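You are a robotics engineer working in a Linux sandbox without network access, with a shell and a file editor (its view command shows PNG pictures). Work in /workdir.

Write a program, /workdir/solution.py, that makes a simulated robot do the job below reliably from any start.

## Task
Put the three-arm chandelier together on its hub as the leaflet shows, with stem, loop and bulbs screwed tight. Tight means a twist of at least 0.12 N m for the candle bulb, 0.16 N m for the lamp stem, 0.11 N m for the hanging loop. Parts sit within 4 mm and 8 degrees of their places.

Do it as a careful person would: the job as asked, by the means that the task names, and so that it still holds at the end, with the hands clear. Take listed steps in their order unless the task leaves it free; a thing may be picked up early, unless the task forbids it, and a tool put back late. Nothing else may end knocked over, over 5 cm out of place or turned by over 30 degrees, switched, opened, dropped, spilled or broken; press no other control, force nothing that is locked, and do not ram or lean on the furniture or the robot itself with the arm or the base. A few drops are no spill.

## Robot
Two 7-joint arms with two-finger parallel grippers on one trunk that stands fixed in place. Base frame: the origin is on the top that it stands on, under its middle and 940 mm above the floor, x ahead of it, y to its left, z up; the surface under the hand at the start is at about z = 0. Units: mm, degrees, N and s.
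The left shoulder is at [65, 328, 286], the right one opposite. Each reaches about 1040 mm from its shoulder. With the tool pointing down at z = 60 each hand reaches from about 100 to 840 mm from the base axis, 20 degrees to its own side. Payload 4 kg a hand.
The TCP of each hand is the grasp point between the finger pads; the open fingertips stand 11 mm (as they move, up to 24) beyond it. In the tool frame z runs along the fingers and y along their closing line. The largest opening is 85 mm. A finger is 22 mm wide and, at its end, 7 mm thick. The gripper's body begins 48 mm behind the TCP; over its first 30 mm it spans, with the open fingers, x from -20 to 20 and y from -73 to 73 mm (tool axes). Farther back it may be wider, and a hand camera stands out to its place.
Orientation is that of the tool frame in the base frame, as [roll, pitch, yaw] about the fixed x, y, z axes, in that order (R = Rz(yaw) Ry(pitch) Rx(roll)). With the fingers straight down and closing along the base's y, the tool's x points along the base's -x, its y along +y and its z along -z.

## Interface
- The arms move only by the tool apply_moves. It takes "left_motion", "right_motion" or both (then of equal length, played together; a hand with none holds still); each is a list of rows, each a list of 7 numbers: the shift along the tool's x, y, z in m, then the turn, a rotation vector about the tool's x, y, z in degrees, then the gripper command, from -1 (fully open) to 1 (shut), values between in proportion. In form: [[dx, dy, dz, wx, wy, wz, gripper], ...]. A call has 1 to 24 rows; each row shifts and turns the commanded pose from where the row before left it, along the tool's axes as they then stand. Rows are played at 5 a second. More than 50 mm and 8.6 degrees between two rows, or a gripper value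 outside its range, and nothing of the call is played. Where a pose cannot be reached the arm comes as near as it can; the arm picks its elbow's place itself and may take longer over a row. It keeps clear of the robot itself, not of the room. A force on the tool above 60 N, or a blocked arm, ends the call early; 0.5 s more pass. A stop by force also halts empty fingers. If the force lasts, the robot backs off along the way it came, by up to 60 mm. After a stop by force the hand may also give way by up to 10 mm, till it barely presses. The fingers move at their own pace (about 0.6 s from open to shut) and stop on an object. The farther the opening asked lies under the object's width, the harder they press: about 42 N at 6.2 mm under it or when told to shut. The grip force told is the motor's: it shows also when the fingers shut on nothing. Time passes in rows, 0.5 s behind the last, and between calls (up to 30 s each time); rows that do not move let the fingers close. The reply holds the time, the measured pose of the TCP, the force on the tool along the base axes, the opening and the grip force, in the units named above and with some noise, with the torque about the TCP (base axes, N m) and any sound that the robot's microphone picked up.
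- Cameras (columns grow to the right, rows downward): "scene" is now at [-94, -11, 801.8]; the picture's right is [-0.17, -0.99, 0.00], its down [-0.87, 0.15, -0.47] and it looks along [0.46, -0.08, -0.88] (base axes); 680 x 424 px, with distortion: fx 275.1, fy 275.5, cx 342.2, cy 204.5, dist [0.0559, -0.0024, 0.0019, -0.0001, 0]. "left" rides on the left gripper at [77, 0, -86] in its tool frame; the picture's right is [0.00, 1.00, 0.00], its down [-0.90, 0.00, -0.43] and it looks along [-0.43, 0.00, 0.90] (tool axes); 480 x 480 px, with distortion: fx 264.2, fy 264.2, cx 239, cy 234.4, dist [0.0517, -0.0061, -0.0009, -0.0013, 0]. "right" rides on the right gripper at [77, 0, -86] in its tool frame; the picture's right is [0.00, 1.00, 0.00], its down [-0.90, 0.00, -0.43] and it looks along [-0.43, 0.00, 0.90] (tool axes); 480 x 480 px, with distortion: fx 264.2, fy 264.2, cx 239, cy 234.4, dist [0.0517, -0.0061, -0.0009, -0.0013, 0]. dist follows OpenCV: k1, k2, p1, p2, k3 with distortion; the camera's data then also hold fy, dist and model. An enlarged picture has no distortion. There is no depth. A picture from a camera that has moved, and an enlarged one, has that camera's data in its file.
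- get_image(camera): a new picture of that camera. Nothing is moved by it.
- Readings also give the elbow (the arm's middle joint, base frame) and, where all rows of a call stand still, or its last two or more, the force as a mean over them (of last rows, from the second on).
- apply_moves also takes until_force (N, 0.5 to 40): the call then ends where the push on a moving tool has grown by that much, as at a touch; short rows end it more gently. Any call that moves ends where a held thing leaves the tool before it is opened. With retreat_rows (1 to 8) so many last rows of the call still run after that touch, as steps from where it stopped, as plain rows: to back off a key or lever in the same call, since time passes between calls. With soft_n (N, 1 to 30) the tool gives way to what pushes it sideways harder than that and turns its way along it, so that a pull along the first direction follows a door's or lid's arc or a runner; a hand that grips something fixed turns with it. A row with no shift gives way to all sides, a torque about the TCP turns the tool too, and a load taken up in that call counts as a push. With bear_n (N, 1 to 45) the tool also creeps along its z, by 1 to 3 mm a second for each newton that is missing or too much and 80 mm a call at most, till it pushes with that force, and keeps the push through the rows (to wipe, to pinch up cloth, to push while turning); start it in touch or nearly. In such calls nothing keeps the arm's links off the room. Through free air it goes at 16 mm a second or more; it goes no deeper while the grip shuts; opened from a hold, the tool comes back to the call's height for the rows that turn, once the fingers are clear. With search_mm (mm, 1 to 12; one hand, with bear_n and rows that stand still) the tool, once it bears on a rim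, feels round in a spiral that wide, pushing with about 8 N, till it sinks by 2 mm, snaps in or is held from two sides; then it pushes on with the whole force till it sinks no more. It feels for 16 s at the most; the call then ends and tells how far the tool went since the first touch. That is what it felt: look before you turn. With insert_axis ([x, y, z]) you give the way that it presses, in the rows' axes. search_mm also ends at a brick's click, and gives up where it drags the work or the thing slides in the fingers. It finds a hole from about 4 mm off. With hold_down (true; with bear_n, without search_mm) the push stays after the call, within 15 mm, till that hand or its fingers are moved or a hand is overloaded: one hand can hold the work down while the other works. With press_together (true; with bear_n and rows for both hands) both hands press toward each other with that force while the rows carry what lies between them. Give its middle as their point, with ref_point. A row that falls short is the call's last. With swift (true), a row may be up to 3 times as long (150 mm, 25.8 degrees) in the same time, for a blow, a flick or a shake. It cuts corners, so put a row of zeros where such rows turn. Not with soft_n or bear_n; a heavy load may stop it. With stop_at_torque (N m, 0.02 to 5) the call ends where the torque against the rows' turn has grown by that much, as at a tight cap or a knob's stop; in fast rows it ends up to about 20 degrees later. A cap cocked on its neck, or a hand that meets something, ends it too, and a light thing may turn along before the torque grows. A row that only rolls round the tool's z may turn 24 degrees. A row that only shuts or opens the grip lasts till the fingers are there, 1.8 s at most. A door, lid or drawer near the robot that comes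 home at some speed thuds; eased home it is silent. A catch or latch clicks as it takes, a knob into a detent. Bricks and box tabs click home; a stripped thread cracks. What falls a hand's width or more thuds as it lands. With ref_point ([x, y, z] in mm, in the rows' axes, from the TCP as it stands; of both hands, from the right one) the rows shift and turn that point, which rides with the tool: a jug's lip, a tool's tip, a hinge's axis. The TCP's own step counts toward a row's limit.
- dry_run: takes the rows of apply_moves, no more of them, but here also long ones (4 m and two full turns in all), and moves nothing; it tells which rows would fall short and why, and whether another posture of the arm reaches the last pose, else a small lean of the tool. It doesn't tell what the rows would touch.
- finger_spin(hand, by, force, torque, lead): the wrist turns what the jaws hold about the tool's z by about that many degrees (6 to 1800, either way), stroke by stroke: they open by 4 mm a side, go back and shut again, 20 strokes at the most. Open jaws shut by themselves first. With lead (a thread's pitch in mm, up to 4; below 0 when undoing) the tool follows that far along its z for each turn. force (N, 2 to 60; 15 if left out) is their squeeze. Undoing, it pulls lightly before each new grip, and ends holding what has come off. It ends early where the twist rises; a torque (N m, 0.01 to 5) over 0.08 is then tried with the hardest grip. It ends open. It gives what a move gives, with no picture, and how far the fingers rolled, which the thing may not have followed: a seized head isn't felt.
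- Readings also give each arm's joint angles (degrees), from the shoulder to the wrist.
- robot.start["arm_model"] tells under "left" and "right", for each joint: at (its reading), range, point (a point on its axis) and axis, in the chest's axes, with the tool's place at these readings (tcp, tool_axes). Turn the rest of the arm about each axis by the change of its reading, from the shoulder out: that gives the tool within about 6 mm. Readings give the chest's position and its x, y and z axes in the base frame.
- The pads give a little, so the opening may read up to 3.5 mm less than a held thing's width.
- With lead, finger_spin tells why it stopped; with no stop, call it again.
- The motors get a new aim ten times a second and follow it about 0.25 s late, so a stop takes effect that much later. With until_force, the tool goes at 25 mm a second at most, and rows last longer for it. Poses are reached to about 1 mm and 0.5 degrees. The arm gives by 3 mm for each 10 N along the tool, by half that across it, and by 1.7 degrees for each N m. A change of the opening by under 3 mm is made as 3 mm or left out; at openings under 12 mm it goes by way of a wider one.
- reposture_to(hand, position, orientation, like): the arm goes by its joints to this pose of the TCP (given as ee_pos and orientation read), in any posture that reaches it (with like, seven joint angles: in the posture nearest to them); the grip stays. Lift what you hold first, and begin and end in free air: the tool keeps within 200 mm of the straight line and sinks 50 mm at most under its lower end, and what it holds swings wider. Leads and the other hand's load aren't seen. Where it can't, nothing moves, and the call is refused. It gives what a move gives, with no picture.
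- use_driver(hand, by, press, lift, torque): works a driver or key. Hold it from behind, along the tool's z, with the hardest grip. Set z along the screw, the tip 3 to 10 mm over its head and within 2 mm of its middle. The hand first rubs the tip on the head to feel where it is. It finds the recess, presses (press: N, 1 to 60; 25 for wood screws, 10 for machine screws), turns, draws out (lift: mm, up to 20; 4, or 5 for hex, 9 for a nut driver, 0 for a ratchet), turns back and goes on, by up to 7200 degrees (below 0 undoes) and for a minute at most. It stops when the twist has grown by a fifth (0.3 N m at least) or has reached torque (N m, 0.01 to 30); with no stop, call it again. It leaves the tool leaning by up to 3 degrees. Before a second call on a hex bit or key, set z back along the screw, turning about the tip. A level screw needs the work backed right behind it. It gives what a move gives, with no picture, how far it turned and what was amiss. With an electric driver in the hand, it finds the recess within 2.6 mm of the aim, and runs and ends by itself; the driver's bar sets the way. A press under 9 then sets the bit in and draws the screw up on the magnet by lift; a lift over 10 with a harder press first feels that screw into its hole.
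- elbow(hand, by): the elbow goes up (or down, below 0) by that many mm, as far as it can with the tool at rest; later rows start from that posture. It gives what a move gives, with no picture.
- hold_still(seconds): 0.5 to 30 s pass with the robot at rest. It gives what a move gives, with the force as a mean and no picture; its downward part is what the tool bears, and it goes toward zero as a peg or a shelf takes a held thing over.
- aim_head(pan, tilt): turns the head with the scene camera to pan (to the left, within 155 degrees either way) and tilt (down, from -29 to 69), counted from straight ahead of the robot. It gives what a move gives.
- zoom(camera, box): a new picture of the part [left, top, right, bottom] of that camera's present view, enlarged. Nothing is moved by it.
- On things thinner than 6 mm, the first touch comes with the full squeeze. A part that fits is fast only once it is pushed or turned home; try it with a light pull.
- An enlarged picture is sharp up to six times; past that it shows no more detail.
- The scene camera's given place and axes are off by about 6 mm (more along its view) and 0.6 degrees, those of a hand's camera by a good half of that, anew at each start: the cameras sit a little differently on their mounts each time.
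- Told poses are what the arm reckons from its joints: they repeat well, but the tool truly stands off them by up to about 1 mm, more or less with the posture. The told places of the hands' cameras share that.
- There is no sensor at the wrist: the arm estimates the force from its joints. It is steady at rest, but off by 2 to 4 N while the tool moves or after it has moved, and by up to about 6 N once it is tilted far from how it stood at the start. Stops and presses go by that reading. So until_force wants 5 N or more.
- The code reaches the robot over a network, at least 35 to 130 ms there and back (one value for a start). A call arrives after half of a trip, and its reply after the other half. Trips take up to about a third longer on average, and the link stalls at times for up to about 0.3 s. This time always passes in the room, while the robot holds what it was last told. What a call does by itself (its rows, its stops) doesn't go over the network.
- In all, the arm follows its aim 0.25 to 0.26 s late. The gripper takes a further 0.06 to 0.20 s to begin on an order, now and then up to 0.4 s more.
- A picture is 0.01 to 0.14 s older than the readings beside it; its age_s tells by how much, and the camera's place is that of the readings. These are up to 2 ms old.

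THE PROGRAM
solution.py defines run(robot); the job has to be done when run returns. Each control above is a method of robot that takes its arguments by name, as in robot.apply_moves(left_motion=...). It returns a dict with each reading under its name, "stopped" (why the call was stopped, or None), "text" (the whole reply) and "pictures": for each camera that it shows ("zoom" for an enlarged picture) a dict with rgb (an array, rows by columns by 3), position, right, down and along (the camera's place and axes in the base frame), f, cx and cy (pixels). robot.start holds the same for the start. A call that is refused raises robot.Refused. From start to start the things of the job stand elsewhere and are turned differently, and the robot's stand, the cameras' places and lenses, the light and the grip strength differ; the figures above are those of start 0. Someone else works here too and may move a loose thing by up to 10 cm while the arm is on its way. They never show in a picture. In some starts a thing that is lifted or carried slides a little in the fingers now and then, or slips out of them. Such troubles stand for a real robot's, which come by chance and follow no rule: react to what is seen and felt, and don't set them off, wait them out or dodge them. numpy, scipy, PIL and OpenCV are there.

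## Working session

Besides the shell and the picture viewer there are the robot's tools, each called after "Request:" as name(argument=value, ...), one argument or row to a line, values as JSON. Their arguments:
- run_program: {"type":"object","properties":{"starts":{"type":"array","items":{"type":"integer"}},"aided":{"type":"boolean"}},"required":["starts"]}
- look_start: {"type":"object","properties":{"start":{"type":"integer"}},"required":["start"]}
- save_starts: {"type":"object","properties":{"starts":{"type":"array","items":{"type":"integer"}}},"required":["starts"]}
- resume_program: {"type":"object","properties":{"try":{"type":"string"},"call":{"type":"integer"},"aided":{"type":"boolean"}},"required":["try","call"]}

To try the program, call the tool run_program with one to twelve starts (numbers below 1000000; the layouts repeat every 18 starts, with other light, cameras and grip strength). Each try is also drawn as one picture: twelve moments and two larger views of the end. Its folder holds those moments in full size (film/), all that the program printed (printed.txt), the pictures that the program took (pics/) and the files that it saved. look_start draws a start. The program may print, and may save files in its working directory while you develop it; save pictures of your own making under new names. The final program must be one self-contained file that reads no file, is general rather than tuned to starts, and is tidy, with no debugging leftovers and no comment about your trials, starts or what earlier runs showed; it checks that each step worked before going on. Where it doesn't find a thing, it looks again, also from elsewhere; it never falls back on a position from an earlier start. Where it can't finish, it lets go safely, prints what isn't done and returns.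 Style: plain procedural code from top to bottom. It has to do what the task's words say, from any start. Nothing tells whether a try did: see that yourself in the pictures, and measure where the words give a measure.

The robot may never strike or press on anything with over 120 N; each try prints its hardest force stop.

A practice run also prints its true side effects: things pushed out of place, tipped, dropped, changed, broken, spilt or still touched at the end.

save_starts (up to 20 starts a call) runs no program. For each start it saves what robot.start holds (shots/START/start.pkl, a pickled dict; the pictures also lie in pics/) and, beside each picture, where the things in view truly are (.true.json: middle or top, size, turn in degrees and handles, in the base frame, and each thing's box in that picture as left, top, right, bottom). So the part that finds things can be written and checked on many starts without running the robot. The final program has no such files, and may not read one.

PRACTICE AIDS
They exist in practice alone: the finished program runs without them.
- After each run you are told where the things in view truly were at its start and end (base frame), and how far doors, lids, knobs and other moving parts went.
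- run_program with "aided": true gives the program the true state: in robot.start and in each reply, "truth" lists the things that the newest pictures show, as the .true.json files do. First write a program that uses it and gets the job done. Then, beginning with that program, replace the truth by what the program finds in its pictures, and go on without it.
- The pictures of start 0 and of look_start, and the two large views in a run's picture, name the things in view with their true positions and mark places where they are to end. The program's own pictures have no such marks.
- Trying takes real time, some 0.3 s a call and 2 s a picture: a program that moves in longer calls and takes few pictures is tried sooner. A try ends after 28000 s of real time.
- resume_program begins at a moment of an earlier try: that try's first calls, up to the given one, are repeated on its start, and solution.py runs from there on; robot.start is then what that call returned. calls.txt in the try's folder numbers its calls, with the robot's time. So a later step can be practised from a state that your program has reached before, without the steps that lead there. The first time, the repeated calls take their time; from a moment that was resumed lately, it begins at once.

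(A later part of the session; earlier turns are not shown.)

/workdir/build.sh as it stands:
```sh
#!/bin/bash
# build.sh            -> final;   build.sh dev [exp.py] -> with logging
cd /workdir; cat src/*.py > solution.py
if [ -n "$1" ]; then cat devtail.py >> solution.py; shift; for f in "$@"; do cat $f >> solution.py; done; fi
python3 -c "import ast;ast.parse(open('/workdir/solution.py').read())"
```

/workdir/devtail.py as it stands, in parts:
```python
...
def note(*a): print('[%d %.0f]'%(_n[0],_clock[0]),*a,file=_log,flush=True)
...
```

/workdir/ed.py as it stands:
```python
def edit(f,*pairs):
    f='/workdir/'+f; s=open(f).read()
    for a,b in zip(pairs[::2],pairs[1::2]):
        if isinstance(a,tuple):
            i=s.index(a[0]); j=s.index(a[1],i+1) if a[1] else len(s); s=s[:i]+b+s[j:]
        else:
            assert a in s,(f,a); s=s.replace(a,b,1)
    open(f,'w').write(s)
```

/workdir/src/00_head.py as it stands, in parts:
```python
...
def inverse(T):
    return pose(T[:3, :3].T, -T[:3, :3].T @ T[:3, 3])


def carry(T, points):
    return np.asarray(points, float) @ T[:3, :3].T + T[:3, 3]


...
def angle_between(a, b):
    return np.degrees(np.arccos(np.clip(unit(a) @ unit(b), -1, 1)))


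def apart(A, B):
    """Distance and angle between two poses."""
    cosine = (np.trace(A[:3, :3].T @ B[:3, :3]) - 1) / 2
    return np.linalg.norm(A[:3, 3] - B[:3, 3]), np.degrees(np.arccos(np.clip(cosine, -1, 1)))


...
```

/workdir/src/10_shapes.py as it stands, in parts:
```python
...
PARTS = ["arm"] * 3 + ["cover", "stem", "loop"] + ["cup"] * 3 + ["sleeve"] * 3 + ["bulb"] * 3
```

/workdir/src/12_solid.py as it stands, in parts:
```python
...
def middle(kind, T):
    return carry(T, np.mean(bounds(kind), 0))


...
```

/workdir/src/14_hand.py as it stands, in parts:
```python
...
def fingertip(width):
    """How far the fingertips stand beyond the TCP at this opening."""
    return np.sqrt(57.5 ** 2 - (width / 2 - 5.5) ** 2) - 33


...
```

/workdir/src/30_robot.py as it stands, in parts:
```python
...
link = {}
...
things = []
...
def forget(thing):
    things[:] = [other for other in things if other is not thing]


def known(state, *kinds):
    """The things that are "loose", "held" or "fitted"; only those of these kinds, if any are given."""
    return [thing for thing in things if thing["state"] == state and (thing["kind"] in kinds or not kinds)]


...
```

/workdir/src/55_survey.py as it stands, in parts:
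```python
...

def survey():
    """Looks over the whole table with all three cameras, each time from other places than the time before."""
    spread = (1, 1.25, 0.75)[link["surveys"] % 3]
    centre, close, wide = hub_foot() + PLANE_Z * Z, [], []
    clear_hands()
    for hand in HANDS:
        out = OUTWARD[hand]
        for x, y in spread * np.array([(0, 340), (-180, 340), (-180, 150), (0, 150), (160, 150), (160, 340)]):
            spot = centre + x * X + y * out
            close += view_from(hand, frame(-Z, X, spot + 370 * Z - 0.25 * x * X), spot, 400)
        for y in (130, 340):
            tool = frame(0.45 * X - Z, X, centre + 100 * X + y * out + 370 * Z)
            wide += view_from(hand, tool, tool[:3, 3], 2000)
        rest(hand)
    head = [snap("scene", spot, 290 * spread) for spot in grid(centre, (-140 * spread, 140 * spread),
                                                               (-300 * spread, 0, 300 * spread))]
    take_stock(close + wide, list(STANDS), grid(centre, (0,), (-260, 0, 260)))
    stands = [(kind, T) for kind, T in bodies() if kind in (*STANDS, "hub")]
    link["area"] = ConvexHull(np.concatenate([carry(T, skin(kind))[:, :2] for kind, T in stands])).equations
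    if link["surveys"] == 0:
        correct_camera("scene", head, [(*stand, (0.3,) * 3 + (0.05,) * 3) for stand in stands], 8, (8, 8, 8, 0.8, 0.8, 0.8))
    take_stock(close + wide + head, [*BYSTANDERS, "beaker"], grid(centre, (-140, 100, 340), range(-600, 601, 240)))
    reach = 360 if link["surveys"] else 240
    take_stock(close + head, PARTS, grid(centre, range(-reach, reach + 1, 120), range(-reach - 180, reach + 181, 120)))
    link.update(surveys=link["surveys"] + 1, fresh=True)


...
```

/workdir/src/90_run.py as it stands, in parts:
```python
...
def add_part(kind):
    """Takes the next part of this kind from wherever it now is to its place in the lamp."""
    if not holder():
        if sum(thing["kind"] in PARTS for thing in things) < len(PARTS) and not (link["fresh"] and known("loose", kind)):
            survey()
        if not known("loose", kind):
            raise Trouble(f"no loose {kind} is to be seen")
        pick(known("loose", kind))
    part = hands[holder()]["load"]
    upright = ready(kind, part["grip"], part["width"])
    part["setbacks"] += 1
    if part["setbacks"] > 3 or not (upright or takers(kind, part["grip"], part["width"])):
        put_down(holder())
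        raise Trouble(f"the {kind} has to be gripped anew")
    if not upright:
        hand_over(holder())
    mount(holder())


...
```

```bash
cd /workdir && python3 - <<'E'
from ed import edit
edit('src/30_robot.py','''    things[:] = [other for other in things if other is not thing]
''','''    things[:] = [other for other in things if other is not thing]
    link["stale"] = True
''')
edit('src/55_survey.py','fresh=True)','fresh=True, stale=False)')
edit('src/90_run.py',('        if sum(thing','            survey()'),'        if link["stale"] or not known("loose", kind):\n')
E
cat >> devtail.py <<'E'

import traceback as _tb, sys as _sys
def near_truth(kind,T):
    m=middle(kind,T); c=[t for t in TRUTH[0] or [] if t['name'].endswith(kind)]
    if not c: return ''
    t=min(c,key=lambda t:np.linalg.norm(m-t['centre'])); return 'err %s tilt %s'%((m-t['centre']).round(1),t['tilt'])
_fit_all=fit_all
def fit_all(views,seen,doubt,*a,**k):
    r=_fit_all(views,seen,doubt,*a,**k); f=_sys._getframe(1)
    if f.f_code.co_name=='fit': f=f.f_back
    who=f.f_code.co_name
    if who=='fit_resting': who=f.f_back.f_code.co_name
    if who!='search': note('  fit',who,doubt,*['%s %.2f d%.1f/%.1f'%(s[0],sc,*apart(s[1],T)) for s,T,sc in list(zip(seen,r[0],r[1]))[:4]],middle(seen[0][0],r[0][0]).round(1),near_truth(seen[0][0],r[0][0]),*['%s%s'%(c[0],T[:3,3].round(1)) for c,T in r[2].items()])
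    return r
def _wrap(name,after=None):
    f=globals()[name]
    def g(*a):
        note('>',name,*[x for x in a if isinstance(x,str)],'cpu %.0f'%_time.process_time())
        try: r=f(*a)
        except Trouble as e:
            if name in('add_part','get_bearings','finish'): note('TROUBLE',e)
            raise
        except Exception: note('CRASH',_tb.format_exc()); raise
        if after: after(r,*a)
        return r
    globals()[name]=g
def _plan(p,*a):
    if p:
        t=p['pose']@p['grip']; note('PLAN',p['part']['kind'],p['hand'],'cost %.1f lean %.0f slant %.0f'%(p['cost'],angle_between(t[:3,2],-Z),angle_between(p['grip'][:3,2],-Z)),'tip',carry(p['grip'],fingertip(p['width'])*Z).round(),'w',p['width'],p['opening'],'at',t[:3,3].round())
def _stock(*a):
    for t in things: note('THING',t['kind'],t['state'],middle(t['kind'],t['pose']).round(),near_truth(t['kind'],t['pose']))
def _done(r,hand):
    for t in known('fitted',*PARTS):
        if not t.get('told'):
            t['told']=1; e=inverse(t['parent']['pose'])@t['pose']; note('FITTED',t['kind'],e[:3,3],'tilt %.1f'%angle_between(e[:3,2],Z),middle(t['kind'],t['pose']).round(1),near_truth(t['kind'],t['pose']))
for _k in 'add_part get_bearings finish circle_hub hand_over put_down insert screw bring_over follow_lamp pick'.split(): _wrap(_k)
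_wrap('choose_pick',_plan); _wrap('survey',_stock); _wrap('mount',_done)
E
cat > lg.sh <<'E'
#!/bin/bash
# lg.sh RUN [from to] : log without the move lines (or with them between two call numbers)
f=/workdir/runs/$1/log.txt
if [ -z "$2" ]; then grep -v '\]    \. \(apply\|repost\)' $f; else awk -v a=$2 -v b=$3 '{n=substr($1,2)+0; if(n>=a&&n<=b)print}' $f | sed 's/apply_moves //; s/_motion//; s/  */ /g'; fi
E
chmod +x lg.sh; ./build.sh dev
```

```text
(no output)
```

Request:
run_program(
  starts=[2,4],
  aided=true,
)

```text
start 2: the program ran to its end; ended at 1976 s after 1501 calls; force stops 0; side effects: none; picture: runs/025_start2/film.png
truly, at the start (base frame, mm): lamp arm middle [179.0, 266.0, 21.0], turned -131.0 degrees; drip cup middle [161.0, -134.0, 11.0], turned 118.0 degrees; candle sleeve middle [407.0, -242.0, 32.0], turned -43.0 degrees; lamp arm middle [397.0, 215.0, 23.0], turned -130.0 degrees; drip cup middle [248.0, -245.0, 15.0], turned 6.0 degrees; candle sleeve middle [336.0, -213.0, 32.0], turned 46.0 degrees; lamp arm middle [550.0, 248.0, 11.0], turned 99.0 degrees; drip cup middle [481.0, -157.0, 15.0], turned -169.0 degrees; candle sleeve middle [299.0, -130.0, 23.0], turned -123.0 degrees; hub cover middle [215.0, 124.0, 17.0], turned 25.0 degrees; candle bulb middle [250.0, -359.0, 26.0], turned 144.0 degrees; candle bulb middle [305.0, -344.0, 56.0], turned -92.0 degrees; candle bulb middle [512.0, -230.0, 26.0], turned -100.0 degrees; lamp stem middle [467.0, -367.0, 25.0], turned -179.0 degrees; hanging loop middle [367.0, -387.0, 13.0], turned 130.0 degrees; lamp hub middle [357.0, 2.0, 73.0], turned -92.0 degrees
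truly, at the end (base frame, mm): lamp arm middle [390.0, -61.0, 101.0], turned -62.0 degrees; drip cup middle [410.0, -100.0, 98.0], turned 143.0 degrees; candle sleeve middle [243.0, 11.0, 119.0], turned 0.0 degrees; lamp arm middle [396.0, 60.0, 101.0], turned 56.0 degrees; drip cup middle [421.0, 97.0, 98.0], turned -129.0 degrees; candle sleeve middle [421.0, 97.0, 119.0], turned 91.0 degrees; lamp arm middle [288.0, 7.0, 101.0], turned 175.0 degrees; drip cup middle [243.0, 12.0, 98.0], turned 143.0 degrees; candle sleeve middle [410.0, -100.0, 119.0], turned -122.0 degrees; hub cover middle [357.0, 1.0, 98.0], turned -100.0 degrees; candle bulb middle [411.0, -100.0, 173.0], turned 155.0 degrees; candle bulb middle [243.0, 11.0, 173.0], turned 70.0 degrees; candle bulb middle [421.0, 97.0, 175.0], turned 103.0 degrees; lamp stem middle [357.0, 2.0, 162.0], turned 128.0 degrees; hanging loop middle [357.0, 2.0, 233.0], turned 67.0 degrees; mug middle [458.0, 629.0, 47.0], turned 108.0 degrees
truly, parts that move: kettle lid turns from 0 (shut) to 82 (open) degrees: -0 at the start, -0 to -0 on the way, -0 at the end; kettle switch turns from 0 (shut) to 14 (open) degrees: 0 at the start, 0 to 0 on the way, 0 at the end
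Setback: the arm does not go onto its seat.
Setback: the arm does not go onto its seat.
Setback: the arm does not go onto its seat.
Setback: the arm does not go onto its seat.
Setback: the arm has to be gripped anew.
Setback: the cup is not to be seen where it should be.
The chandelier is assembled.

start 4: the program ran to its end; ended at 1079 s after 971 calls; force stops 0; side effects: pl hub tipped; picture: runs/025_start4/film.png
truly, at the start (base frame, mm): lamp arm middle [365.0, 170.0, 19.0], turned -169.0 degrees; drip cup middle [216.0, -141.0, 15.0], turned 174.0 degrees; candle sleeve middle [498.0, -155.0, 32.0], turned -21.0 degrees; lamp arm middle [355.0, 410.0, 10.0], turned -20.0 degrees; drip cup middle [538.0, -283.0, 14.0], turned -180.0 degrees; candle sleeve middle [158.0, -275.0, 23.0], turned 66.0 degrees; lamp arm middle [545.0, 174.0, 15.0], turned 177.0 degrees; drip cup middle [436.0, -351.0, 15.0], turned -65.0 degrees; candle sleeve middle [336.0, -103.0, 13.0], turned -4.0 degrees; hub cover middle [271.0, 119.0, 17.0], turned 10.0 degrees; candle bulb middle [278.0, -293.0, 26.0], turned -42.0 degrees; candle bulb middle [342.0, -218.0, 26.0], turned 17.0 degrees; candle bulb middle [378.0, -401.0, 17.0], turned -79.0 degrees; lamp stem middle [533.0, -212.0, 25.0], turned -42.0 degrees; hanging loop middle [335.0, -317.0, 17.0], turned 51.0 degrees; lamp hub middle [357.0, 2.0, 73.0], turned -92.0 degrees
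truly, at the end (base frame, mm): lamp arm middle [554.0, 154.0, 36.0], turned -2.0 degrees; drip cup middle [216.0, -141.0, 15.0], turned 174.0 degrees; candle sleeve middle [498.0, -155.0, 32.0], turned -21.0 degrees; lamp arm middle [482.0, 200.0, 120.0], turned 101.0 degrees; drip cup middle [538.0, -283.0, 14.0], turned -180.0 degrees; candle sleeve middle [158.0, -275.0, 23.0], turned 66.0 degrees; lamp arm middle [434.0, 124.0, 42.0], turned -149.0 degrees; drip cup middle [436.0, -351.0, 15.0], turned -65.0 degrees; candle sleeve middle [336.0, -103.0, 13.0], turned -4.0 degrees; hub cover middle [490.0, 160.0, 61.0], turned 80.0 degrees; candle bulb middle [278.0, -293.0, 26.0], turned -42.0 degrees; candle bulb middle [342.0, -218.0, 26.0], turned 17.0 degrees; candle bulb middle [378.0, -401.0, 17.0], turned -79.0 degrees; lamp stem middle [504.0, 110.0, 100.0], turned 80.0 degrees; hanging loop middle [335.0, -317.0, 17.0], turned 51.0 degrees; mug middle [458.0, 629.0, 47.0], turned 108.0 degrees
truly, parts that move: kettle lid turns from 0 (shut) to 82 (open) degrees: -0 at the start, -0 to -0 on the way, -0 at the end
Setback: the arm does not go onto its seat.
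Setback: the arm does not go onto its seat.
Setback: the arm does not go onto its seat.
Setback: the left arm did not arrive: it fell short.
Setback: the hub is not where it was.
Setback: the hub is not where it was.
Setback: the hub is not where it was.
Setback: the stem has to be gripped anew.
Setback: no loose stem is to be seen.
Setback: no loose stem is to be seen.
Setback: no loose stem is to be seen.
Setback: no loose stem is to be seen.
Setback: no loose stem is to be seen.
Not done, these parts are not fitted: stem, loop, cup, cup, cup, sleeve, sleeve, sleeve, bulb, bulb, bulb.
```

```bash
cd /workdir; ./lg.sh 025_start4 | grep -v 'look_closely\|THING' | cut -c1-190 | sed 's/  */ /g' | awk 'NR>28' | head -90
```

```text
[51 80] fit correct_camera 0.5 hub 1.10 d0.0/0.1 [356.9 2.4 87.8] err [-0.1 0.4 14.8] tilt 0 r[-0.2 0. 0. ]
[54 86] fit correct_camera 2 hub 1.10 d0.3/0.0 [356.8 2.4 87.5] err [-0.2 0.4 14.5] tilt 0 r[-0.1 -0.1 0.3]
[54 86] fit correct_camera 0.5 hub 1.10 d0.0/0.0 [356.8 2.4 87.5] err [-0.2 0.4 14.5] tilt 0 r[-0. 0. 0.]
[57 92] > survey cpu 4
[117 140] fit correct_camera 8 hub 0.86 d0.3/0.0 arm board 1.16 d0.6/0.1 jig 1.17 d0.6/0.0 trim board 1.03 d0.6/0.1 [356.7 2.7 87.5] s[ 0.6 -6.3 -3.6]
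[117 140] > add_part arm cpu 33
[117 140] > pick cpu 33
[117 140] > choose_pick cpu 33
[118 140] PLAN arm left cost 4.5 lean 7 slant 90 tip [95. -7. 36.] w 19 33 at [501. 197. 37.]
[125 178] > choose_pick cpu 40
[126 178] PLAN arm left cost 4.5 lean 6 slant 90 tip [95. -7. 36.] w 19 33 at [501. 196. 37.]
[129 181] fit pick 1.5 arm 1.10 d0.1/0.3 [545.2 174.8 14.8] err [ 0.2 0.8 -0.2] tilt 96
[133 189] > hand_over left cpu 40
[144 205] fit measure 2 arm 1.14 d0.5/0.5 [398.6 235.1 195.2] err [ 0.6 0.1 -0.8] tilt 45 r[ 0.7 0.3 -0.4] s[ 0.2 -0. 3.7]
[144 205] fit measure 2 arm 1.14 d1.1/0.1 [398.4 235. 196.2] err [ 0.4 -0. 0.2] tilt 45 l[-0.2 1.1 -0.3] s[ 0.3 -0.3 2.8]
[150 217] > mount right cpu 40
[154 223] > follow_lamp right cpu 40
[157 223] fit follow_lamp 4 jig 1.02 d1.4/0.2 [357. 3.9 25.6] 
[157 223] fit follow_lamp 2.0 jig 1.01 d0.2/0.1 [357.1 3.9 25.7] 
[160 223] fit follow_lamp 4 hub 1.05 d1.3/0.4 [356.4 2.5 87.6] l[-0.8 0.3 0.7] s[0.6 0.2 2.8]
[160 223] > bring_over right cpu 41
[163 230] > insert right cpu 41
[166 230] fit measure 2 arm 1.25 d1.0/0.4 hub 1.02 d0.8/0.0 [393.6 62.6 145.2] err [-0.4 0.6 0.2] tilt 1 l[-0.7 -0.1 0.2] s[0.5 1. 1.2]
[170 233] fit measure 2 arm 1.28 d0.3/0.2 hub 1.03 d0.6/0.2 [393.7 61.7 126.8] err [-0.3 0.7 0.8] tilt 0 l[-0.7 -0.2 0.9] s[0.4 0.7 1.2]
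[174 235] fit measure 2 arm 1.29 d0.8/0.6 hub 1.00 d0.4/0.3 [393.8 61.8 114.4] err [-1.2 0.8 -0.6] tilt 0 l[-0.8 -0.3 0.9] s[1.1 0.9 1.5]
[178 238] fit measure 2 arm 1.26 d1.9/0.6 hub 1.00 d1.0/0.5 [394.4 62.5 101.8] err [-0.6 1.5 1.8] tilt 1 l[-0.4 0.4 0.8] s[-0.3 -0.2 1.2]
[182 239] fit measure 2 arm 1.28 d0.1/0.2 hub 1.00 d1.0/0.7 [394.6 62.5 102. ] err [-0.4 1.5 1. ] tilt 1 l[-0.7 0.5 0.7] s[-0.3 -0.3 1. ]
[186 241] fit measure 2 arm 1.28 d0.1/0.1 hub 1.01 d1.1/0.6 [394.6 62.6 102.1] err [-0.4 1.6 1.1] tilt 1 l[-0.6 0.5 0.9] s[-0.2 -0.3 0.8]
[187 244] TROUBLE the arm does not go onto its seat
[187 244] > add_part arm cpu 43
[187 244] > mount right cpu 43
[190 251] > follow_lamp right cpu 43
[193 251] fit follow_lamp 4 jig 0.99 d0.3/0.1 [356.9 4.1 25.9] 
[193 251] fit follow_lamp 2.0 jig 0.99 d0.1/0.1 [356.9 4.1 26. ] 
[196 251] fit follow_lamp 4 hub 1.05 d0.3/0.1 [356.1 2.4 87.9] l[-1.1 0.5 0.5] s[0.5 0.3 2.4]
[196 251] > bring_over right cpu 43
[199 258] > insert right cpu 43
[202 258] fit measure 2 arm 1.28 d1.1/0.4 hub 1.04 d1.0/0.0 [393.3 61.1 144.8] err [-0.7 1.1 0.8] tilt 1 l[-0.5 0. -0.2] s[0.1 0.7 1.4]
[206 260] fit measure 2 arm 1.24 d0.6/0.2 hub 0.98 d0.8/0.0 [393.5 61.3 127.3] err [-0.5 0.3 0.3] tilt 0 l[-0.7 -0. 0.4] s[0.5 0.7 1.6]
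[210 263] fit measure 2 arm 1.26 d0.4/0.1 hub 1.01 d0.9/0.2 [394. 61.7 114.9] err [-1. 0.7 0.9] tilt 1 l[-0.6 -0. 1.2] s[0.4 0.8 0.8]
[214 266] fit measure 2 arm 1.25 d0.9/0.1 hub 1.01 d1.0/0.6 [394.1 62.6 102.2] err [-0.9 1.6 1.2] tilt 0 l[-0.7 0.5 0.7] s[-0.2 -0.1 0.7]
[218 267] fit measure 2 arm 1.24 d0.5/0.0 hub 1.02 d1.6/0.4 [394.8 62.8 102.4] err [-0.2 1.8 1.4] tilt 1 l[-0.3 0.4 0.8] s[-0.3 -0.4 0.5]
[222 269] fit measure 2 arm 1.25 d0.2/0.1 hub 1.02 d1.5/0.6 [394.6 62.9 102.1] err [-0.4 1.9 1.1] tilt 1 l[-0.5 0.5 0.6] s[-0.3 -0.4 0.8]
[223 272] TROUBLE the arm does not go onto its seat
[223 272] > add_part arm cpu 45
[223 272] > mount right cpu 45
[226 279] > follow_lamp right cpu 45
[229 279] fit follow_lamp 4 jig 0.99 d0.2/0.0 [356.9 4. 26.1] 
[229 279] fit follow_lamp 2.0 jig 0.99 d0.1/0.0 [356.9 4. 26.1] 
[232 279] fit follow_lamp 4 hub 1.06 d0.1/0.1 [356.1 2.3 88. ] l[-1.2 0.6 0.5] s[0.5 0.3 2.5]
[232 279] > bring_over right cpu 45
[235 286] > insert right cpu 45
[238 286] fit measure 2 arm 1.30 d0.9/0.3 hub 1.03 d0.9/0.1 [392.3 60.3 144.9] err [-0.7 1.3 0.9] tilt 1 l[-0.5 0.3 -0.4] s[0.1 0.7 1.7]
[242 288] fit measure 2 arm 1.26 d0.8/0.1 hub 1.02 d1.1/0.3 [393.4 61.7 126.5] err [-0.6 0.7 0.5] tilt 1 l[-0.9 -0.3 0.9] s[0.4 0.9 1. ]
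[246 291] fit measure 2 arm 1.26 d0.6/0.1 hub 0.99 d1.1/0.3 [394.2 61.7 114.2] err [-0.8 0.7 0.2] tilt 1 l[-0.6 -0. 0.9] s[0.3 0.7 0.9]
[250 293] fit measure 2 arm 1.24 d1.1/0.2 hub 1.01 d1.7/0.6 [394.7 62.9 102.4] err [-0.3 1.9 1.4] tilt 0 l[-0.5 0.3 0.7] s[-0.4 -0.3 0.8]
[254 295] fit measure 2 arm 1.26 d0.1/0.1 hub 1.02 d1.7/0.7 [394.8 62.9 102.3] err [-0.2 1.9 1.3] tilt 1 l[-0.6 0.4 0.6] s[-0.4 -0.3 1.1]
[258 296] fit measure 2 arm 1.25 d0.0/0.0 hub 1.03 d1.8/0.7 [394.8 62.9 102.3] err [-0.2 1.9 1.3] tilt 1 l[-0.6 0.3 0.7] s[-0.4 -0.3 1. ]
[259 300] TROUBLE the arm does not go onto its seat
[259 300] > add_part arm cpu 47
[259 300] > mount right cpu 47
[262 306] > follow_lamp right cpu 47
[265 306] fit follow_lamp 4 jig 1.00 d0.1/0.0 [357. 4. 26.1] 
[265 306] fit follow_lamp 2.0 jig 1.00 d0.0/0.0 [357. 4.1 26.1] 
[268 306] fit follow_lamp 4 hub 1.05 d0.3/0.0 [356.3 2.3 87.7] l[-0.9 0.4 0.8] s[0.6 0.3 2.6]
[268 306] > bring_over right cpu 48
[271 314] > insert right cpu 48
[274 314] fit measure 2 arm 1.27 d1.0/0.2 hub 1.02 d0.7/0.1 [392.6 60.7 144.1] err [-0.4 0.7 0.1] tilt 1 l[-0.4 0.4 -0.2] s[0.4 0.6 1.9]
[278 316] fit measure 2 arm 1.25 d0.7/0.1 hub 1.02 d0.9/0.3 [393.6 62.2 126.9] err [-0.4 1.2 -0.1] tilt 0 l[-0.9 -0.3 0.8] s[0.3 0.9 0.9]
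[282 318] fit measure 2 arm 1.23 d0.9/0.1 hub 1.01 d0.5/0.2 [393.8 62. 115.3] err [-1.2 1. 0.3] tilt 0 l[-0.9 -0. 1. ] s[0.2 0.7 1.2]
[286 321] fit measure 2 arm 1.24 d0.6/0.2 hub 1.02 d1.4/0.7 [394.4 62.9 102.2] err [-0.6 1.9 1.2] tilt 0 l[-0.7 0.6 0.3] s[-0.2 -0.3 1.2]
[290 323] fit measure 2 arm 1.31 d0.9/0.3 hub 1.01 d1.5/0.7 [394.9 63. 101.5] err [-0.1 2. 0.5] tilt 1 l[-0.6 0.2 -0.2] s[-0.3 -0.1 1.4]
[298 333] fit measure 2 arm 1.16 d1.0/1.0 hub 1.00 d0.8/0.6 [394.1 63.1 100.2] err [-0.9 1.1 0.2] tilt 2 l[-1.7 0.4 -0.4] s[-0. 1.2 2.8]
[298 333] FITTED arm [19.25 -0.07 0.8 ] tilt 1.0 [394.1 63.1 100.2] err [-0.9 1.1 0.2] tilt 2
[298 333] > add_part arm cpu 49
[298 333] > pick cpu 49
[298 333] > choose_pick cpu 49
[299 333] PLAN arm left cost 4.7 lean 8 slant 90 tip [96. 8. 26.] w 19 33 at [324. 153. 39.]
[306 341] > choose_pick cpu 51
[307 341] PLAN arm left cost 4.7 lean 8 slant 90 tip [96. 8. 26.] w 19 33 at [324. 153. 38.]
[310 344] fit pick 1.5 arm 1.03 d0.5/0.8 [364.9 170.6 19.6] err [-0.1 0.6 0.6] tilt 96
[314 352] > hand_over left cpu 52
[324 363] fit measure 2 arm 1.17 d0.8/0.6 [394.8 232.4 198.8] err [-0.2 0.4 -0.2] tilt 45 r[-0.1 0.6 0.3] s[ 1.2 1.1 -0.9]
[324 363] fit measure 2 arm 1.19 d0.7/0.0 [394.1 232.5 198.8] err [-0.9 0.5 -0.2] tilt 45 l[-0.7 0. -0.1] s[ 1. 1.5 -0.9]
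[330 375] > mount right cpu 52
[335 383] > follow_lamp right cpu 52
[338 383] fit follow_lamp 4 jig 0.98 d0.1/0.0 [357.1 4.1 26.1] 
[338 383] fit follow_lamp 2.0 jig 0.98 d0.0/0.0 [357.1 4.1 26.2] 
[341 383] fit follow_lamp 4 hub 0.98 d0.2/0.3 arm 1.15 d0.2/0.3 [356.4 3.4 87.3] l[-1.6 -0.1 -0.2] s[-0. 0.7 3. ]
[341 383] > bring_over right cpu 53
```

View /workdir/runs/025_start4/film.png

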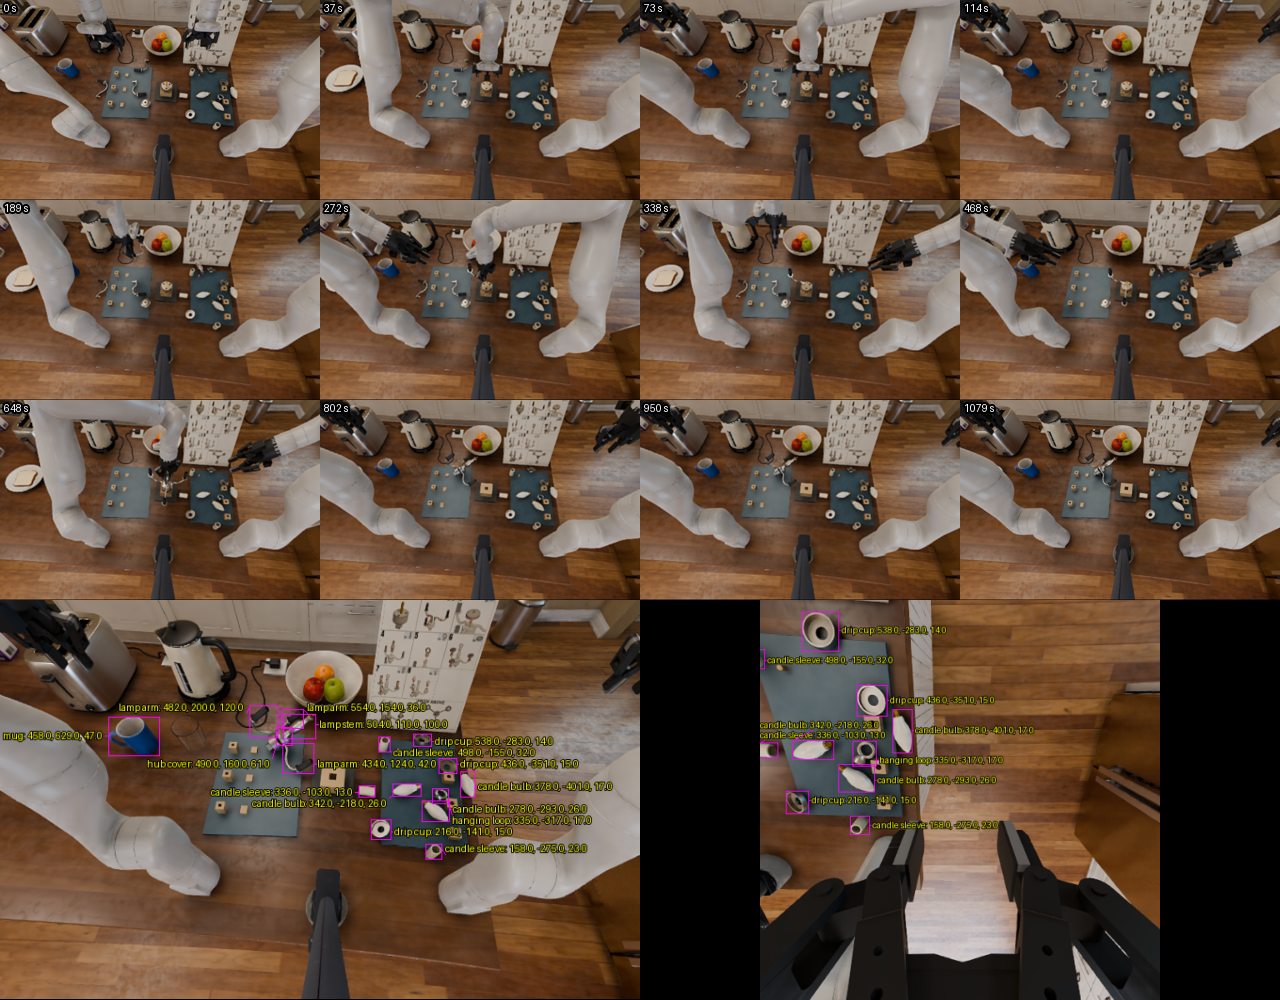

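View /workdir/runs/025_start2/film.png

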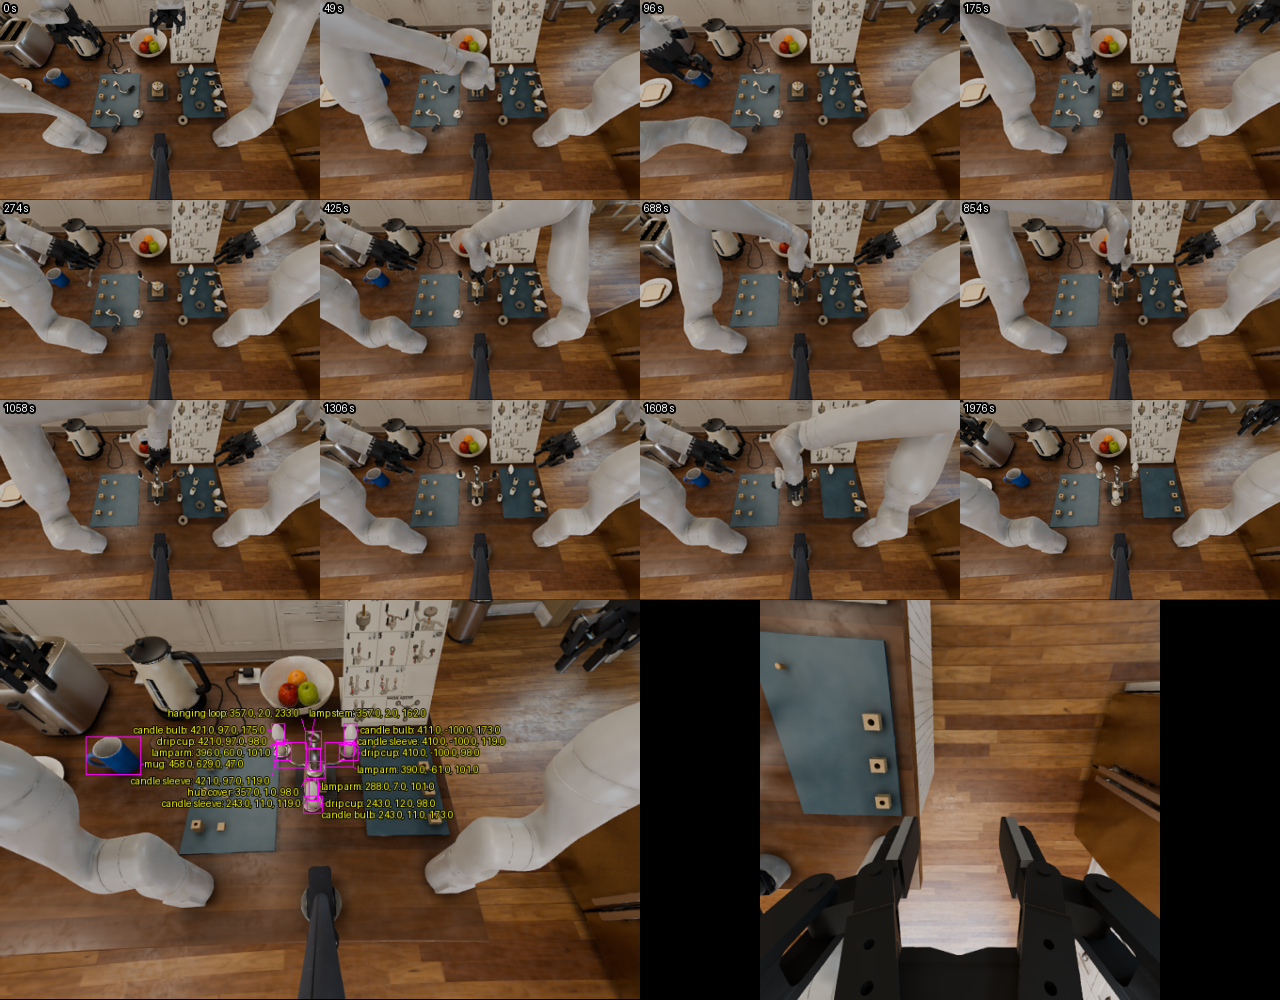

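```bash
cd /workdir && ls -l --time-style=full-iso runs/025_start2/v | sed -n '2p;$p'; ls -l --time-style=full-iso runs/025_start2/film.png; ./lg.sh 025_start4 166 187 | grep -v fit | cut -c1-200; n=$(grep '> screw' runs/025_start4/log.txt | head -1 | sed 's/\[\([0-9]*\).*/\1/'); ./lg.sh 025_start4 $((n-5)) $((n+32)) | cut -c1-200
```

```text
-rw-r--r-- 1 agent agent 182222 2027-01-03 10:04:17.590947642 +0000 0008.pkl
-rw-r--r-- 1 agent agent 176752 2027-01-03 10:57:03.494845504 +0000 1497.pkl
-rw-r--r-- 1 agent agent 1622923 1970-01-01 00:00:00.000000000 +0000 runs/025_start2/film.png
[167 233] . r {'right': 5} [368.6 20.3 133. ] F [-0.6 -0.4 0.8] M [ 0.08 -0.1 0.14] w 14.1 g 34.2 j7 2.8 
[171 235] . r {'right': 6, 'until_force': 6} [369. 20.3 120.9] F [0. 0.3 0.6] M [-0.09 -0.03 0.17] w 14.1 g 33.7 j7 2.6 
[175 238] . r {'right': 7, 'until_force': 6} [369.1 20.4 107.2] F [-0.2 0.1 4.5] M [-0.13 -0.05 0.22] w 14.1 g 33.9 j7 2.0 
[179 239] . r {'right': 2, 'until_force': 9} [369.4 20.2 107.2] F [-0.7 -0.1 5.9] M [-0.13 -0.05 0.17] w 14.1 g 34.0 j7 2.6 
[183 241] . r {'right': 2, 'until_force': 14} [369.4 20.3 107.2] F [-0.6 -0.1 6. ] M [-0.12 -0.04 0.18] w 14.1 g 33.7 j7 2.6 
[187 244] . r {'right': 11, 'until_force': 12} [368.6 20.8 151.8] F [-0.6 -0.4 -0.1] M [-0.05 -0.06 -0.33] w 14.1 g 33.3 j7 3.0 
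[187 244] TROUBLE the arm does not go onto its seat
[187 244] > add_part arm cpu 43
[187 244] > mount right cpu 43
[549 608] fit measure 2 stem 1.16 d0.6/0.0 hub 0.94 d1.6/0.2 cover 1.07 d1.6/0.2 arm 1.15 d1.6/0.2 [357.9 2.7 172.4] err [-0.1 0.7 -0.6] tilt 0 r[-0.4 0.7 -0.6] s[0.4 0.9 3.1]
[550 610] . l {'left': 4, 'until_force': 6} [358.1 2.2 183.4] F [-2.4 1.7 4.2] M [-0.28 0.04 0.04] w 30.8 g 33.8 j7 -75.7 
[553 610] fit measure 2 stem 1.14 d0.8/0.3 hub 0.96 d1.4/0.3 cover 1.07 d1.4/0.3 arm 1.16 d1.4/0.3 [357.8 2.2 166. ] err [ 0.8 0.2 -0. ] tilt 0 r[-0.7 0.3 -0.6] s[0.3 0.5 3.5]
[553 610] > screw left cpu 72
[554 616] . l {'left': 20, 'stop_at_torque': 0.25} [357.4 1.9 182.9] F [-2.6 0.8 2.8] M [-0.18 -0.21 0.04] w 30.8 g 33.7 j7 54.3 
[555 618] . l {'left': 1} [357.4 1.9 182.8] F [-1.3 0.9 -0.3] M [-0.2 -0.23 0.02] w 42.6 g 0.0 j7 54.4 
[556 622] . l {'left': 20} [358.9 2.1 181.4] F [-1. 0.3 0.1] M [-0.05 -0.04 0.01] w 42.6 g 0.1 j7 -75.3 
[557 624] . l {'left': 1} [358.8 2.4 181.5] F [-1.5 1. 0.2] M [-0.08 -0.07 -0.01] w 30.8 g 33.5 j7 -75.2 
[558 629] . l {'left': 20, 'stop_at_torque': 0.25} [358.1 0.7 181.3] F [-2.3 -0.3 1.4] M [-0.14 0.03 -0.01] w 30.8 g 33.5 j7 54.9 
[559 631] . l {'left': 1} [357.8 0.7 182.3] F [-1.7 1.2 -0.4] M [-0.25 -0.23 -0.04] w 42.6 g 0.0 j7 54.5 
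[560 636] . l {'left': 20} [359.4 2.3 181.7] F [-1.2 0.1 1. ] M [ 0.06 -0.23 -0.06] w 42.6 g 0.0 j7 -75.1 
[561 637] . l {'left': 1} [359.4 2.4 181.8] F [-1.4 1.5 1.2] M [ 0. -0.2 -0.06] w 30.8 g 33.8 j7 -75.1 
[562 642] . l {'left': 20, 'stop_at_torque': 0.25} [357.4 0.6 181.1] F [-4.2 1.6 0.6] M [-0.37 0.04 -0.11] w 30.8 g 33.0 j7 54.4 
[563 643] . l {'left': 1} [358.6 0.8 182.3] F [-1.4 2.4 1. ] M [-0.38 -0.11 -0.16] w 42.6 g 0.0 j7 54.2 
[564 647] . l {'left': 20} [359. 2.3 181.8] F [-1.7 0.6 0.1] M [-0.06 -0.06 0.02] w 42.6 g 0.0 j7 -75.1 
[565 648] . l {'left': 1} [358.9 2.6 182. ] F [-1.9 1.8 0.2] M [-0.09 -0.05 0.02] w 30.8 g 33.9 j7 -75.1 
[566 653] . l {'left': 20, 'stop_at_torque': 0.25} [357.8 0.4 181.6] F [-3. 1.2 2.2] M [-0.22 0. -0.05] w 30.8 g 33.9 j7 54.8 
[567 654] . l {'left': 1} [358.7 0.8 181.4] F [-1.4 1.2 1.1] M [-0.28 -0.18 -0.02] w 42.6 g 0.0 j7 54.5 
[568 659] . l {'left': 20} [359.3 1.9 182.1] F [-2.3 3.7 0.2] M [-0.51 -0.26 -0.07] w 42.6 g 0.1 j7 -75.1 
[569 660] . l {'left': 1} [359.2 2.2 182.2] F [-3.4 5. 1. ] M [-0.47 -0.3 -0.07] w 30.8 g 34.0 j7 -75.1 
[570 665] . l {'left': 20, 'stop_at_torque': 0.25} [357.5 0.4 181.5] F [-3. 1.2 1. ] M [-0.17 0.35 0.01] w 30.8 g 33.9 j7 54.3 
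[571 666] . l {'left': 1} [358.7 0.4 181.6] F [0. 0.3 1.1] M [-0.07 0.06 -0.1 ] w 42.6 g 0.0 j7 54.1 
[572 671] . l {'left': 20} [358.9 1.5 181.4] F [-0.9 2.8 1.6] M [-0.42 -0.21 -0.07] w 42.6 g 0.1 j7 -75.2 
[573 672] . l {'left': 1} [359.3 2. 181.6] F [-0.3 3.6 1.8] M [-0.34 -0.35 -0.05] w 30.8 g 34.2 j7 -75.7 
[574 673] . l {'left': 3} [359.6 2. 181.7] F [-2.8 2.1 2.3] M [-0.31 -0.57 -0.14] w 30.8 g 34.2 j7 -66.6 
[575 674] . l {'left': 1} [359.7 1.7 182. ] F [-2.4 1.6 2.2] M [-0.3 -0.46 -0.11] w 42.6 g 0.1 j7 -66.2 
[576 675] . l {'left': 1} [359.5 2.2 181.9] F [-2.5 2.5 2. ] M [-0.35 -0.47 -0.12] w 30.8 g 33.3 j7 -66.1 
[577 680] . l {'left': 18, 'stop_at_torque': 0.25} [357.6 0. 181.3] F [-4.7 0.1 0.2] M [-0.09 -0.08 -0.05] w 30.8 g 33.7 j7 55.0 
[578 681] . l {'left': 1} [358.6 0.3 181.3] F [-2.1 0.5 0.1] M [-0.12 -0.28 -0.04] w 42.6 g 0.1 j7 54.7 
[579 686] . l {'left': 20} [360.2 1.3 182.1] F [-1.3 1.6 1.3] M [-0.2 -0.1 -0.07] w 42.6 g 0.1 j7 -74.5 
[580 687] . l {'left': 1} [360. 1.6 182.6] F [-2. 3.7 2.1] M [-0.16 -0.02 -0.09] w 30.8 g 33.8 j7 -74.5 
[581 693] . l {'left': 18, 'stop_at_torque': 0.25} [356.9 -0.1 181.6] F [-1.8 1.6 7.8] M [-0.21 0.07 -0.12] w 30.8 g 33.9 j7 42.2 
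[582 695] . l {'left': 1} [356.9 -0.2 181.6] F [-0.6 1.9 0.1] M [-0.3 -0.04 -0.15] w 42.2 g 0.0 j7 42.2 
[583 696] . l {'left': 1} [356.9 -0.2 181.6] F [-0.8 1.9 0.3] M [-0.31 -0.03 -0.13] w 30.8 g 34.0 j7 42.2 
[584 697] . l {'left': 3} [356.5 -0.2 181.5] F [-4.5 2. 15.3] M [-0.54 0.01 -0.07] w 30.8 g 33.6 j7 50.5 
[585 698] . l {'left': 1} [356.5 -0.1 181.4] F [-1. 3.1 -0.5] M [-0.5 -0.12 -0.11] w 42.2 g 0.0 j7 50.5 
```

```bash
cd /workdir && grep 'FITTED\|TROUBLE\|PLAN\|dry\|finish' runs/025_start2/log.txt | sed 's/  */ /g' | cut -c1-170
```

```text
[117 139] PLAN arm left cost 4.5 lean 7 slant 90 tip [96. 8. 36.] w 19 33 at [383. 167. 38.]
[125 174] PLAN arm left cost 4.5 lean 7 slant 90 tip [96. 8. 36.] w 19 33 at [383. 168. 38.]
[186 248] FITTED arm [19.3 -0.29 0.57] tilt 1.1 [396.2 61.2 100.4] err [1.2 0.2 0.4] tilt 2
[187 248] PLAN arm left cost 4.6 lean 4 slant 90 tip [ 96. -10. 26.] w 19 33 at [550. 291. 29.]
[195 257] PLAN arm left cost 4.6 lean 4 slant 90 tip [ 96. -10. 26.] w 19 33 at [550. 291. 29.]
[270 335] FITTED arm [-10.03 16.58 1.18] tilt 1.7 [287.4 5.8 100.4] err [ 1.4 -0.2 0.4] tilt 2
[271 335] PLAN arm left cost 6.9 lean 30 slant 135 tip [96. -2. 38.] w 19 33 at [143. 234. 34.]
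[279 345] PLAN arm left cost 7.4 lean 34 slant 135 tip [95. -2. 38.] w 19 26 at [142. 232. 33.]
[338 409] TROUBLE the arm does not go onto its seat
[372 432] TROUBLE the arm does not go onto its seat
[406 456] TROUBLE the arm does not go onto its seat
[440 480] TROUBLE the arm does not go onto its seat
[444 485] . dry right hand would fall short: row 4, 5 (row 4: joint 6 at its end (1 is at the shoulder); short by 107.0 mm and 0.0 degrees; no clear posture reaches the l
[451 501] TROUBLE the arm has to be gripped anew
[515 559] PLAN arm left cost 4.5 lean 7 slant 90 tip [96. 8. 36.] w 19 33 at [510. 245. 36.]
[523 578] PLAN arm left cost 4.6 lean 7 slant 90 tip [96. 8. 46.] w 19 33 at [503. 252. 37.]
[582 647] FITTED arm [ -9.75 -16.67 0.84] tilt 1.2 [390.9 -59.9 99.9] err [ 0.9 0.1 -0.1] tilt 2
[583 647] PLAN cover left cost 2.7 lean 1 slant 0 tip [0. 0. 2.] w 58 72 at [215. 123. 29.]
[591 656] PLAN cover left cost 2.7 lean 0 slant 0 tip [0. 0. 2.] w 58 72 at [215. 123. 30.]
[632 698] FITTED cover [-1.15 -0.38 8.74] tilt 0.6 [356.5 0.2 99.1] err [-0.5 -0.8 1.1] tilt 0
[633 698] PLAN stem right cost 3.6 lean 1 slant 90 tip [-12. 0. 41.] w 32 46 at [ 467. -352. 36.]
[642 710] PLAN stem right cost 3.6 lean 1 slant 90 tip [-12. 0. 41.] w 32 46 at [ 467. -352. 36.]
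[765 913] FITTED stem [ 0.01 -0.5 23.12] tilt 1.4 [356.6 2. 162.1] err [-0.4 -0. 0.1] tilt 0
[766 913] PLAN loop right cost 7.3 lean 4 slant 90 tip [ 0. -4. 33.] w 37 51 at [ 371. -384. 32.]
[774 923] PLAN loop right cost 5.9 lean 4 slant 90 tip [ 0. -4. 33.] w 37 51 at [ 372. -384. 32.]
[873 1091] FITTED loop [ 0.08 -0.02 100.74] tilt 0.8 [356.3 0.9 232.7] err [-0.7 -1.1 -0.3] tilt 0
[874 1091] PLAN cup right cost 0.6 lean 1 slant 0 tip [0. 0. 2.] w 52 66 at [ 481. -157. 31.]
[883 1104] PLAN cup right cost 0.5 lean 1 slant 0 tip [0. 0. 2.] w 52 66 at [ 481. -157. 31.]
[925 1151] FITTED cup [95.88 -0.72 9.28] tilt 0.5 [243.7 7.1 98.1] err [1.7 0.1 0.1] tilt 0
[928 1157] PLAN cup left cost 2.2 lean 1 slant 0 tip [0. 0. 4.] w 52 66 at [ 249. -245. 32.]
[936 1164] PLAN cup left cost 2.0 lean 0 slant 0 tip [0. 0. 2.] w 52 66 at [ 248. -245. 31.]
[960 1197] TROUBLE the cup is not to be seen where it should be
[999 1236] FITTED cup [95.81 -0.66 9.28] tilt 0.4 [420.5 96.5 98.8] err [-0.5 -1.5 0.8] tilt 0
[1000 1236] PLAN cup right cost 2.3 lean 9 slant 10 tip [-1. -1. 4.] w 52 66 at [ 159. -132. 27.]
[1008 1246] PLAN cup right cost 1.9 lean 10 slant 10 tip [-1. -1. 2.] w 52 66 at [ 160. -132. 28.]
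[1016 1258] . dry right hand would fall short: row 7 (row 7: joint 6, 7 at its end (1 is at the shoulder); short by 11.0 mm and 0.0 degrees; another posture of the arm re
[1051 1297] FITTED cup [95.76 -0.57 9.05] tilt 0.6 [ 409.4 -100.3 98.1] err [1.4 0.7 0.1] tilt 0
[1052 1297] PLAN sleeve right cost 0.4 lean 0 slant 0 tip [ 0. 0. 21.] w 27 41 at [ 407. -242. 54.]
[1060 1313] PLAN sleeve right cost 0.4 lean 0 slant 0 tip [ 0. 0. 21.] w 27 41 at [ 407. -242. 53.]
[1101 1356] FITTED sleeve [96.03 -0.37 13.19] tilt 0.6 [243.5 8. 118.3] err [ 1.5 0. -0.7] tilt 0
[1102 1356] PLAN sleeve right cost 0.4 lean 0 slant 0 tip [ 0. 0. 21.] w 27 41 at [ 336. -213. 53.]
[1110 1370] PLAN sleeve right cost 0.4 lean 0 slant 0 tip [ 0. 0. 21.] w 27 41 at [ 336. -213. 53.]
[1151 1414] FITTED sleeve [95.74 0.22 13.24] tilt 0.5 [421.7 97.4 118.9] err [ 1.7 -0.6 -0.1] tilt 0
[1152 1414] PLAN sleeve right cost 0.4 lean 0 slant 0 tip [ 0. 0. 21.] w 27 41 at [ 299. -130. 44.]
[1160 1426] PLAN sleeve right cost 0.4 lean 0 slant 0 tip [ 0. 0. 21.] w 27 41 at [ 299. -130. 45.]
[1202 1472] FITTED sleeve [95.76 -0.3 13.05] tilt 0.4 [ 409.7 -100. 118.6] err [ 0.7 0. -0.4] tilt 0
[1203 1472] PLAN bulb right cost 1.2 lean 1 slant 0 tip [ 0. 0. 36.] w 35 49 at [ 305. -344. 72.]
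[1211 1481] PLAN bulb right cost 1.0 lean 0 slant 0 tip [ 0. 0. 36.] w 35 49 at [ 305. -344. 72.]
[1227 1498] . dry right hand would fall short: row 4, 5, 6, 7, 8, 9, 10, 11 (row 4: the arm would meet the robot's body; short by 30.0 mm and 10.0 degrees; another postur
[1306 1654] FITTED bulb [96.51 -0.15 47.24] tilt 1.0 [243.8 12.3 172.6] err [ 1.8 -0.7 -0.4] tilt 0
[1307 1654] PLAN bulb right cost 3.4 lean 1 slant 90 tip [-12. 0. 46.] w 35 49 at [ 508. -229. 37.]
[1315 1662] PLAN bulb right cost 3.4 lean 1 slant 90 tip [-12. 0. 46.] w 35 49 at [ 509. -229. 37.]
[1390 1789] FITTED bulb [95.92 -0.23 49.6 ] tilt 0.8 [421.7 97.6 176.1] err [-0.3 0.6 1.1] tilt 0
[1391 1789] PLAN bulb right cost 5.8 lean 16 slant 90 tip [-4. 1. 46.] w 35 49 at [ 253. -364. 45.]
[1399 1799] PLAN bulb right cost 6.0 lean 16 slant 90 tip [-4. 1. 46.] w 35 49 at [ 253. -364. 44.]
[1497 1967] FITTED bulb [96.34 -0.22 47.26] tilt 0.5 [ 410.3 -100.8 174.3] err [-0.7 -0.8 1.3] tilt 0
[1497 1967] > finish cpu 150
```

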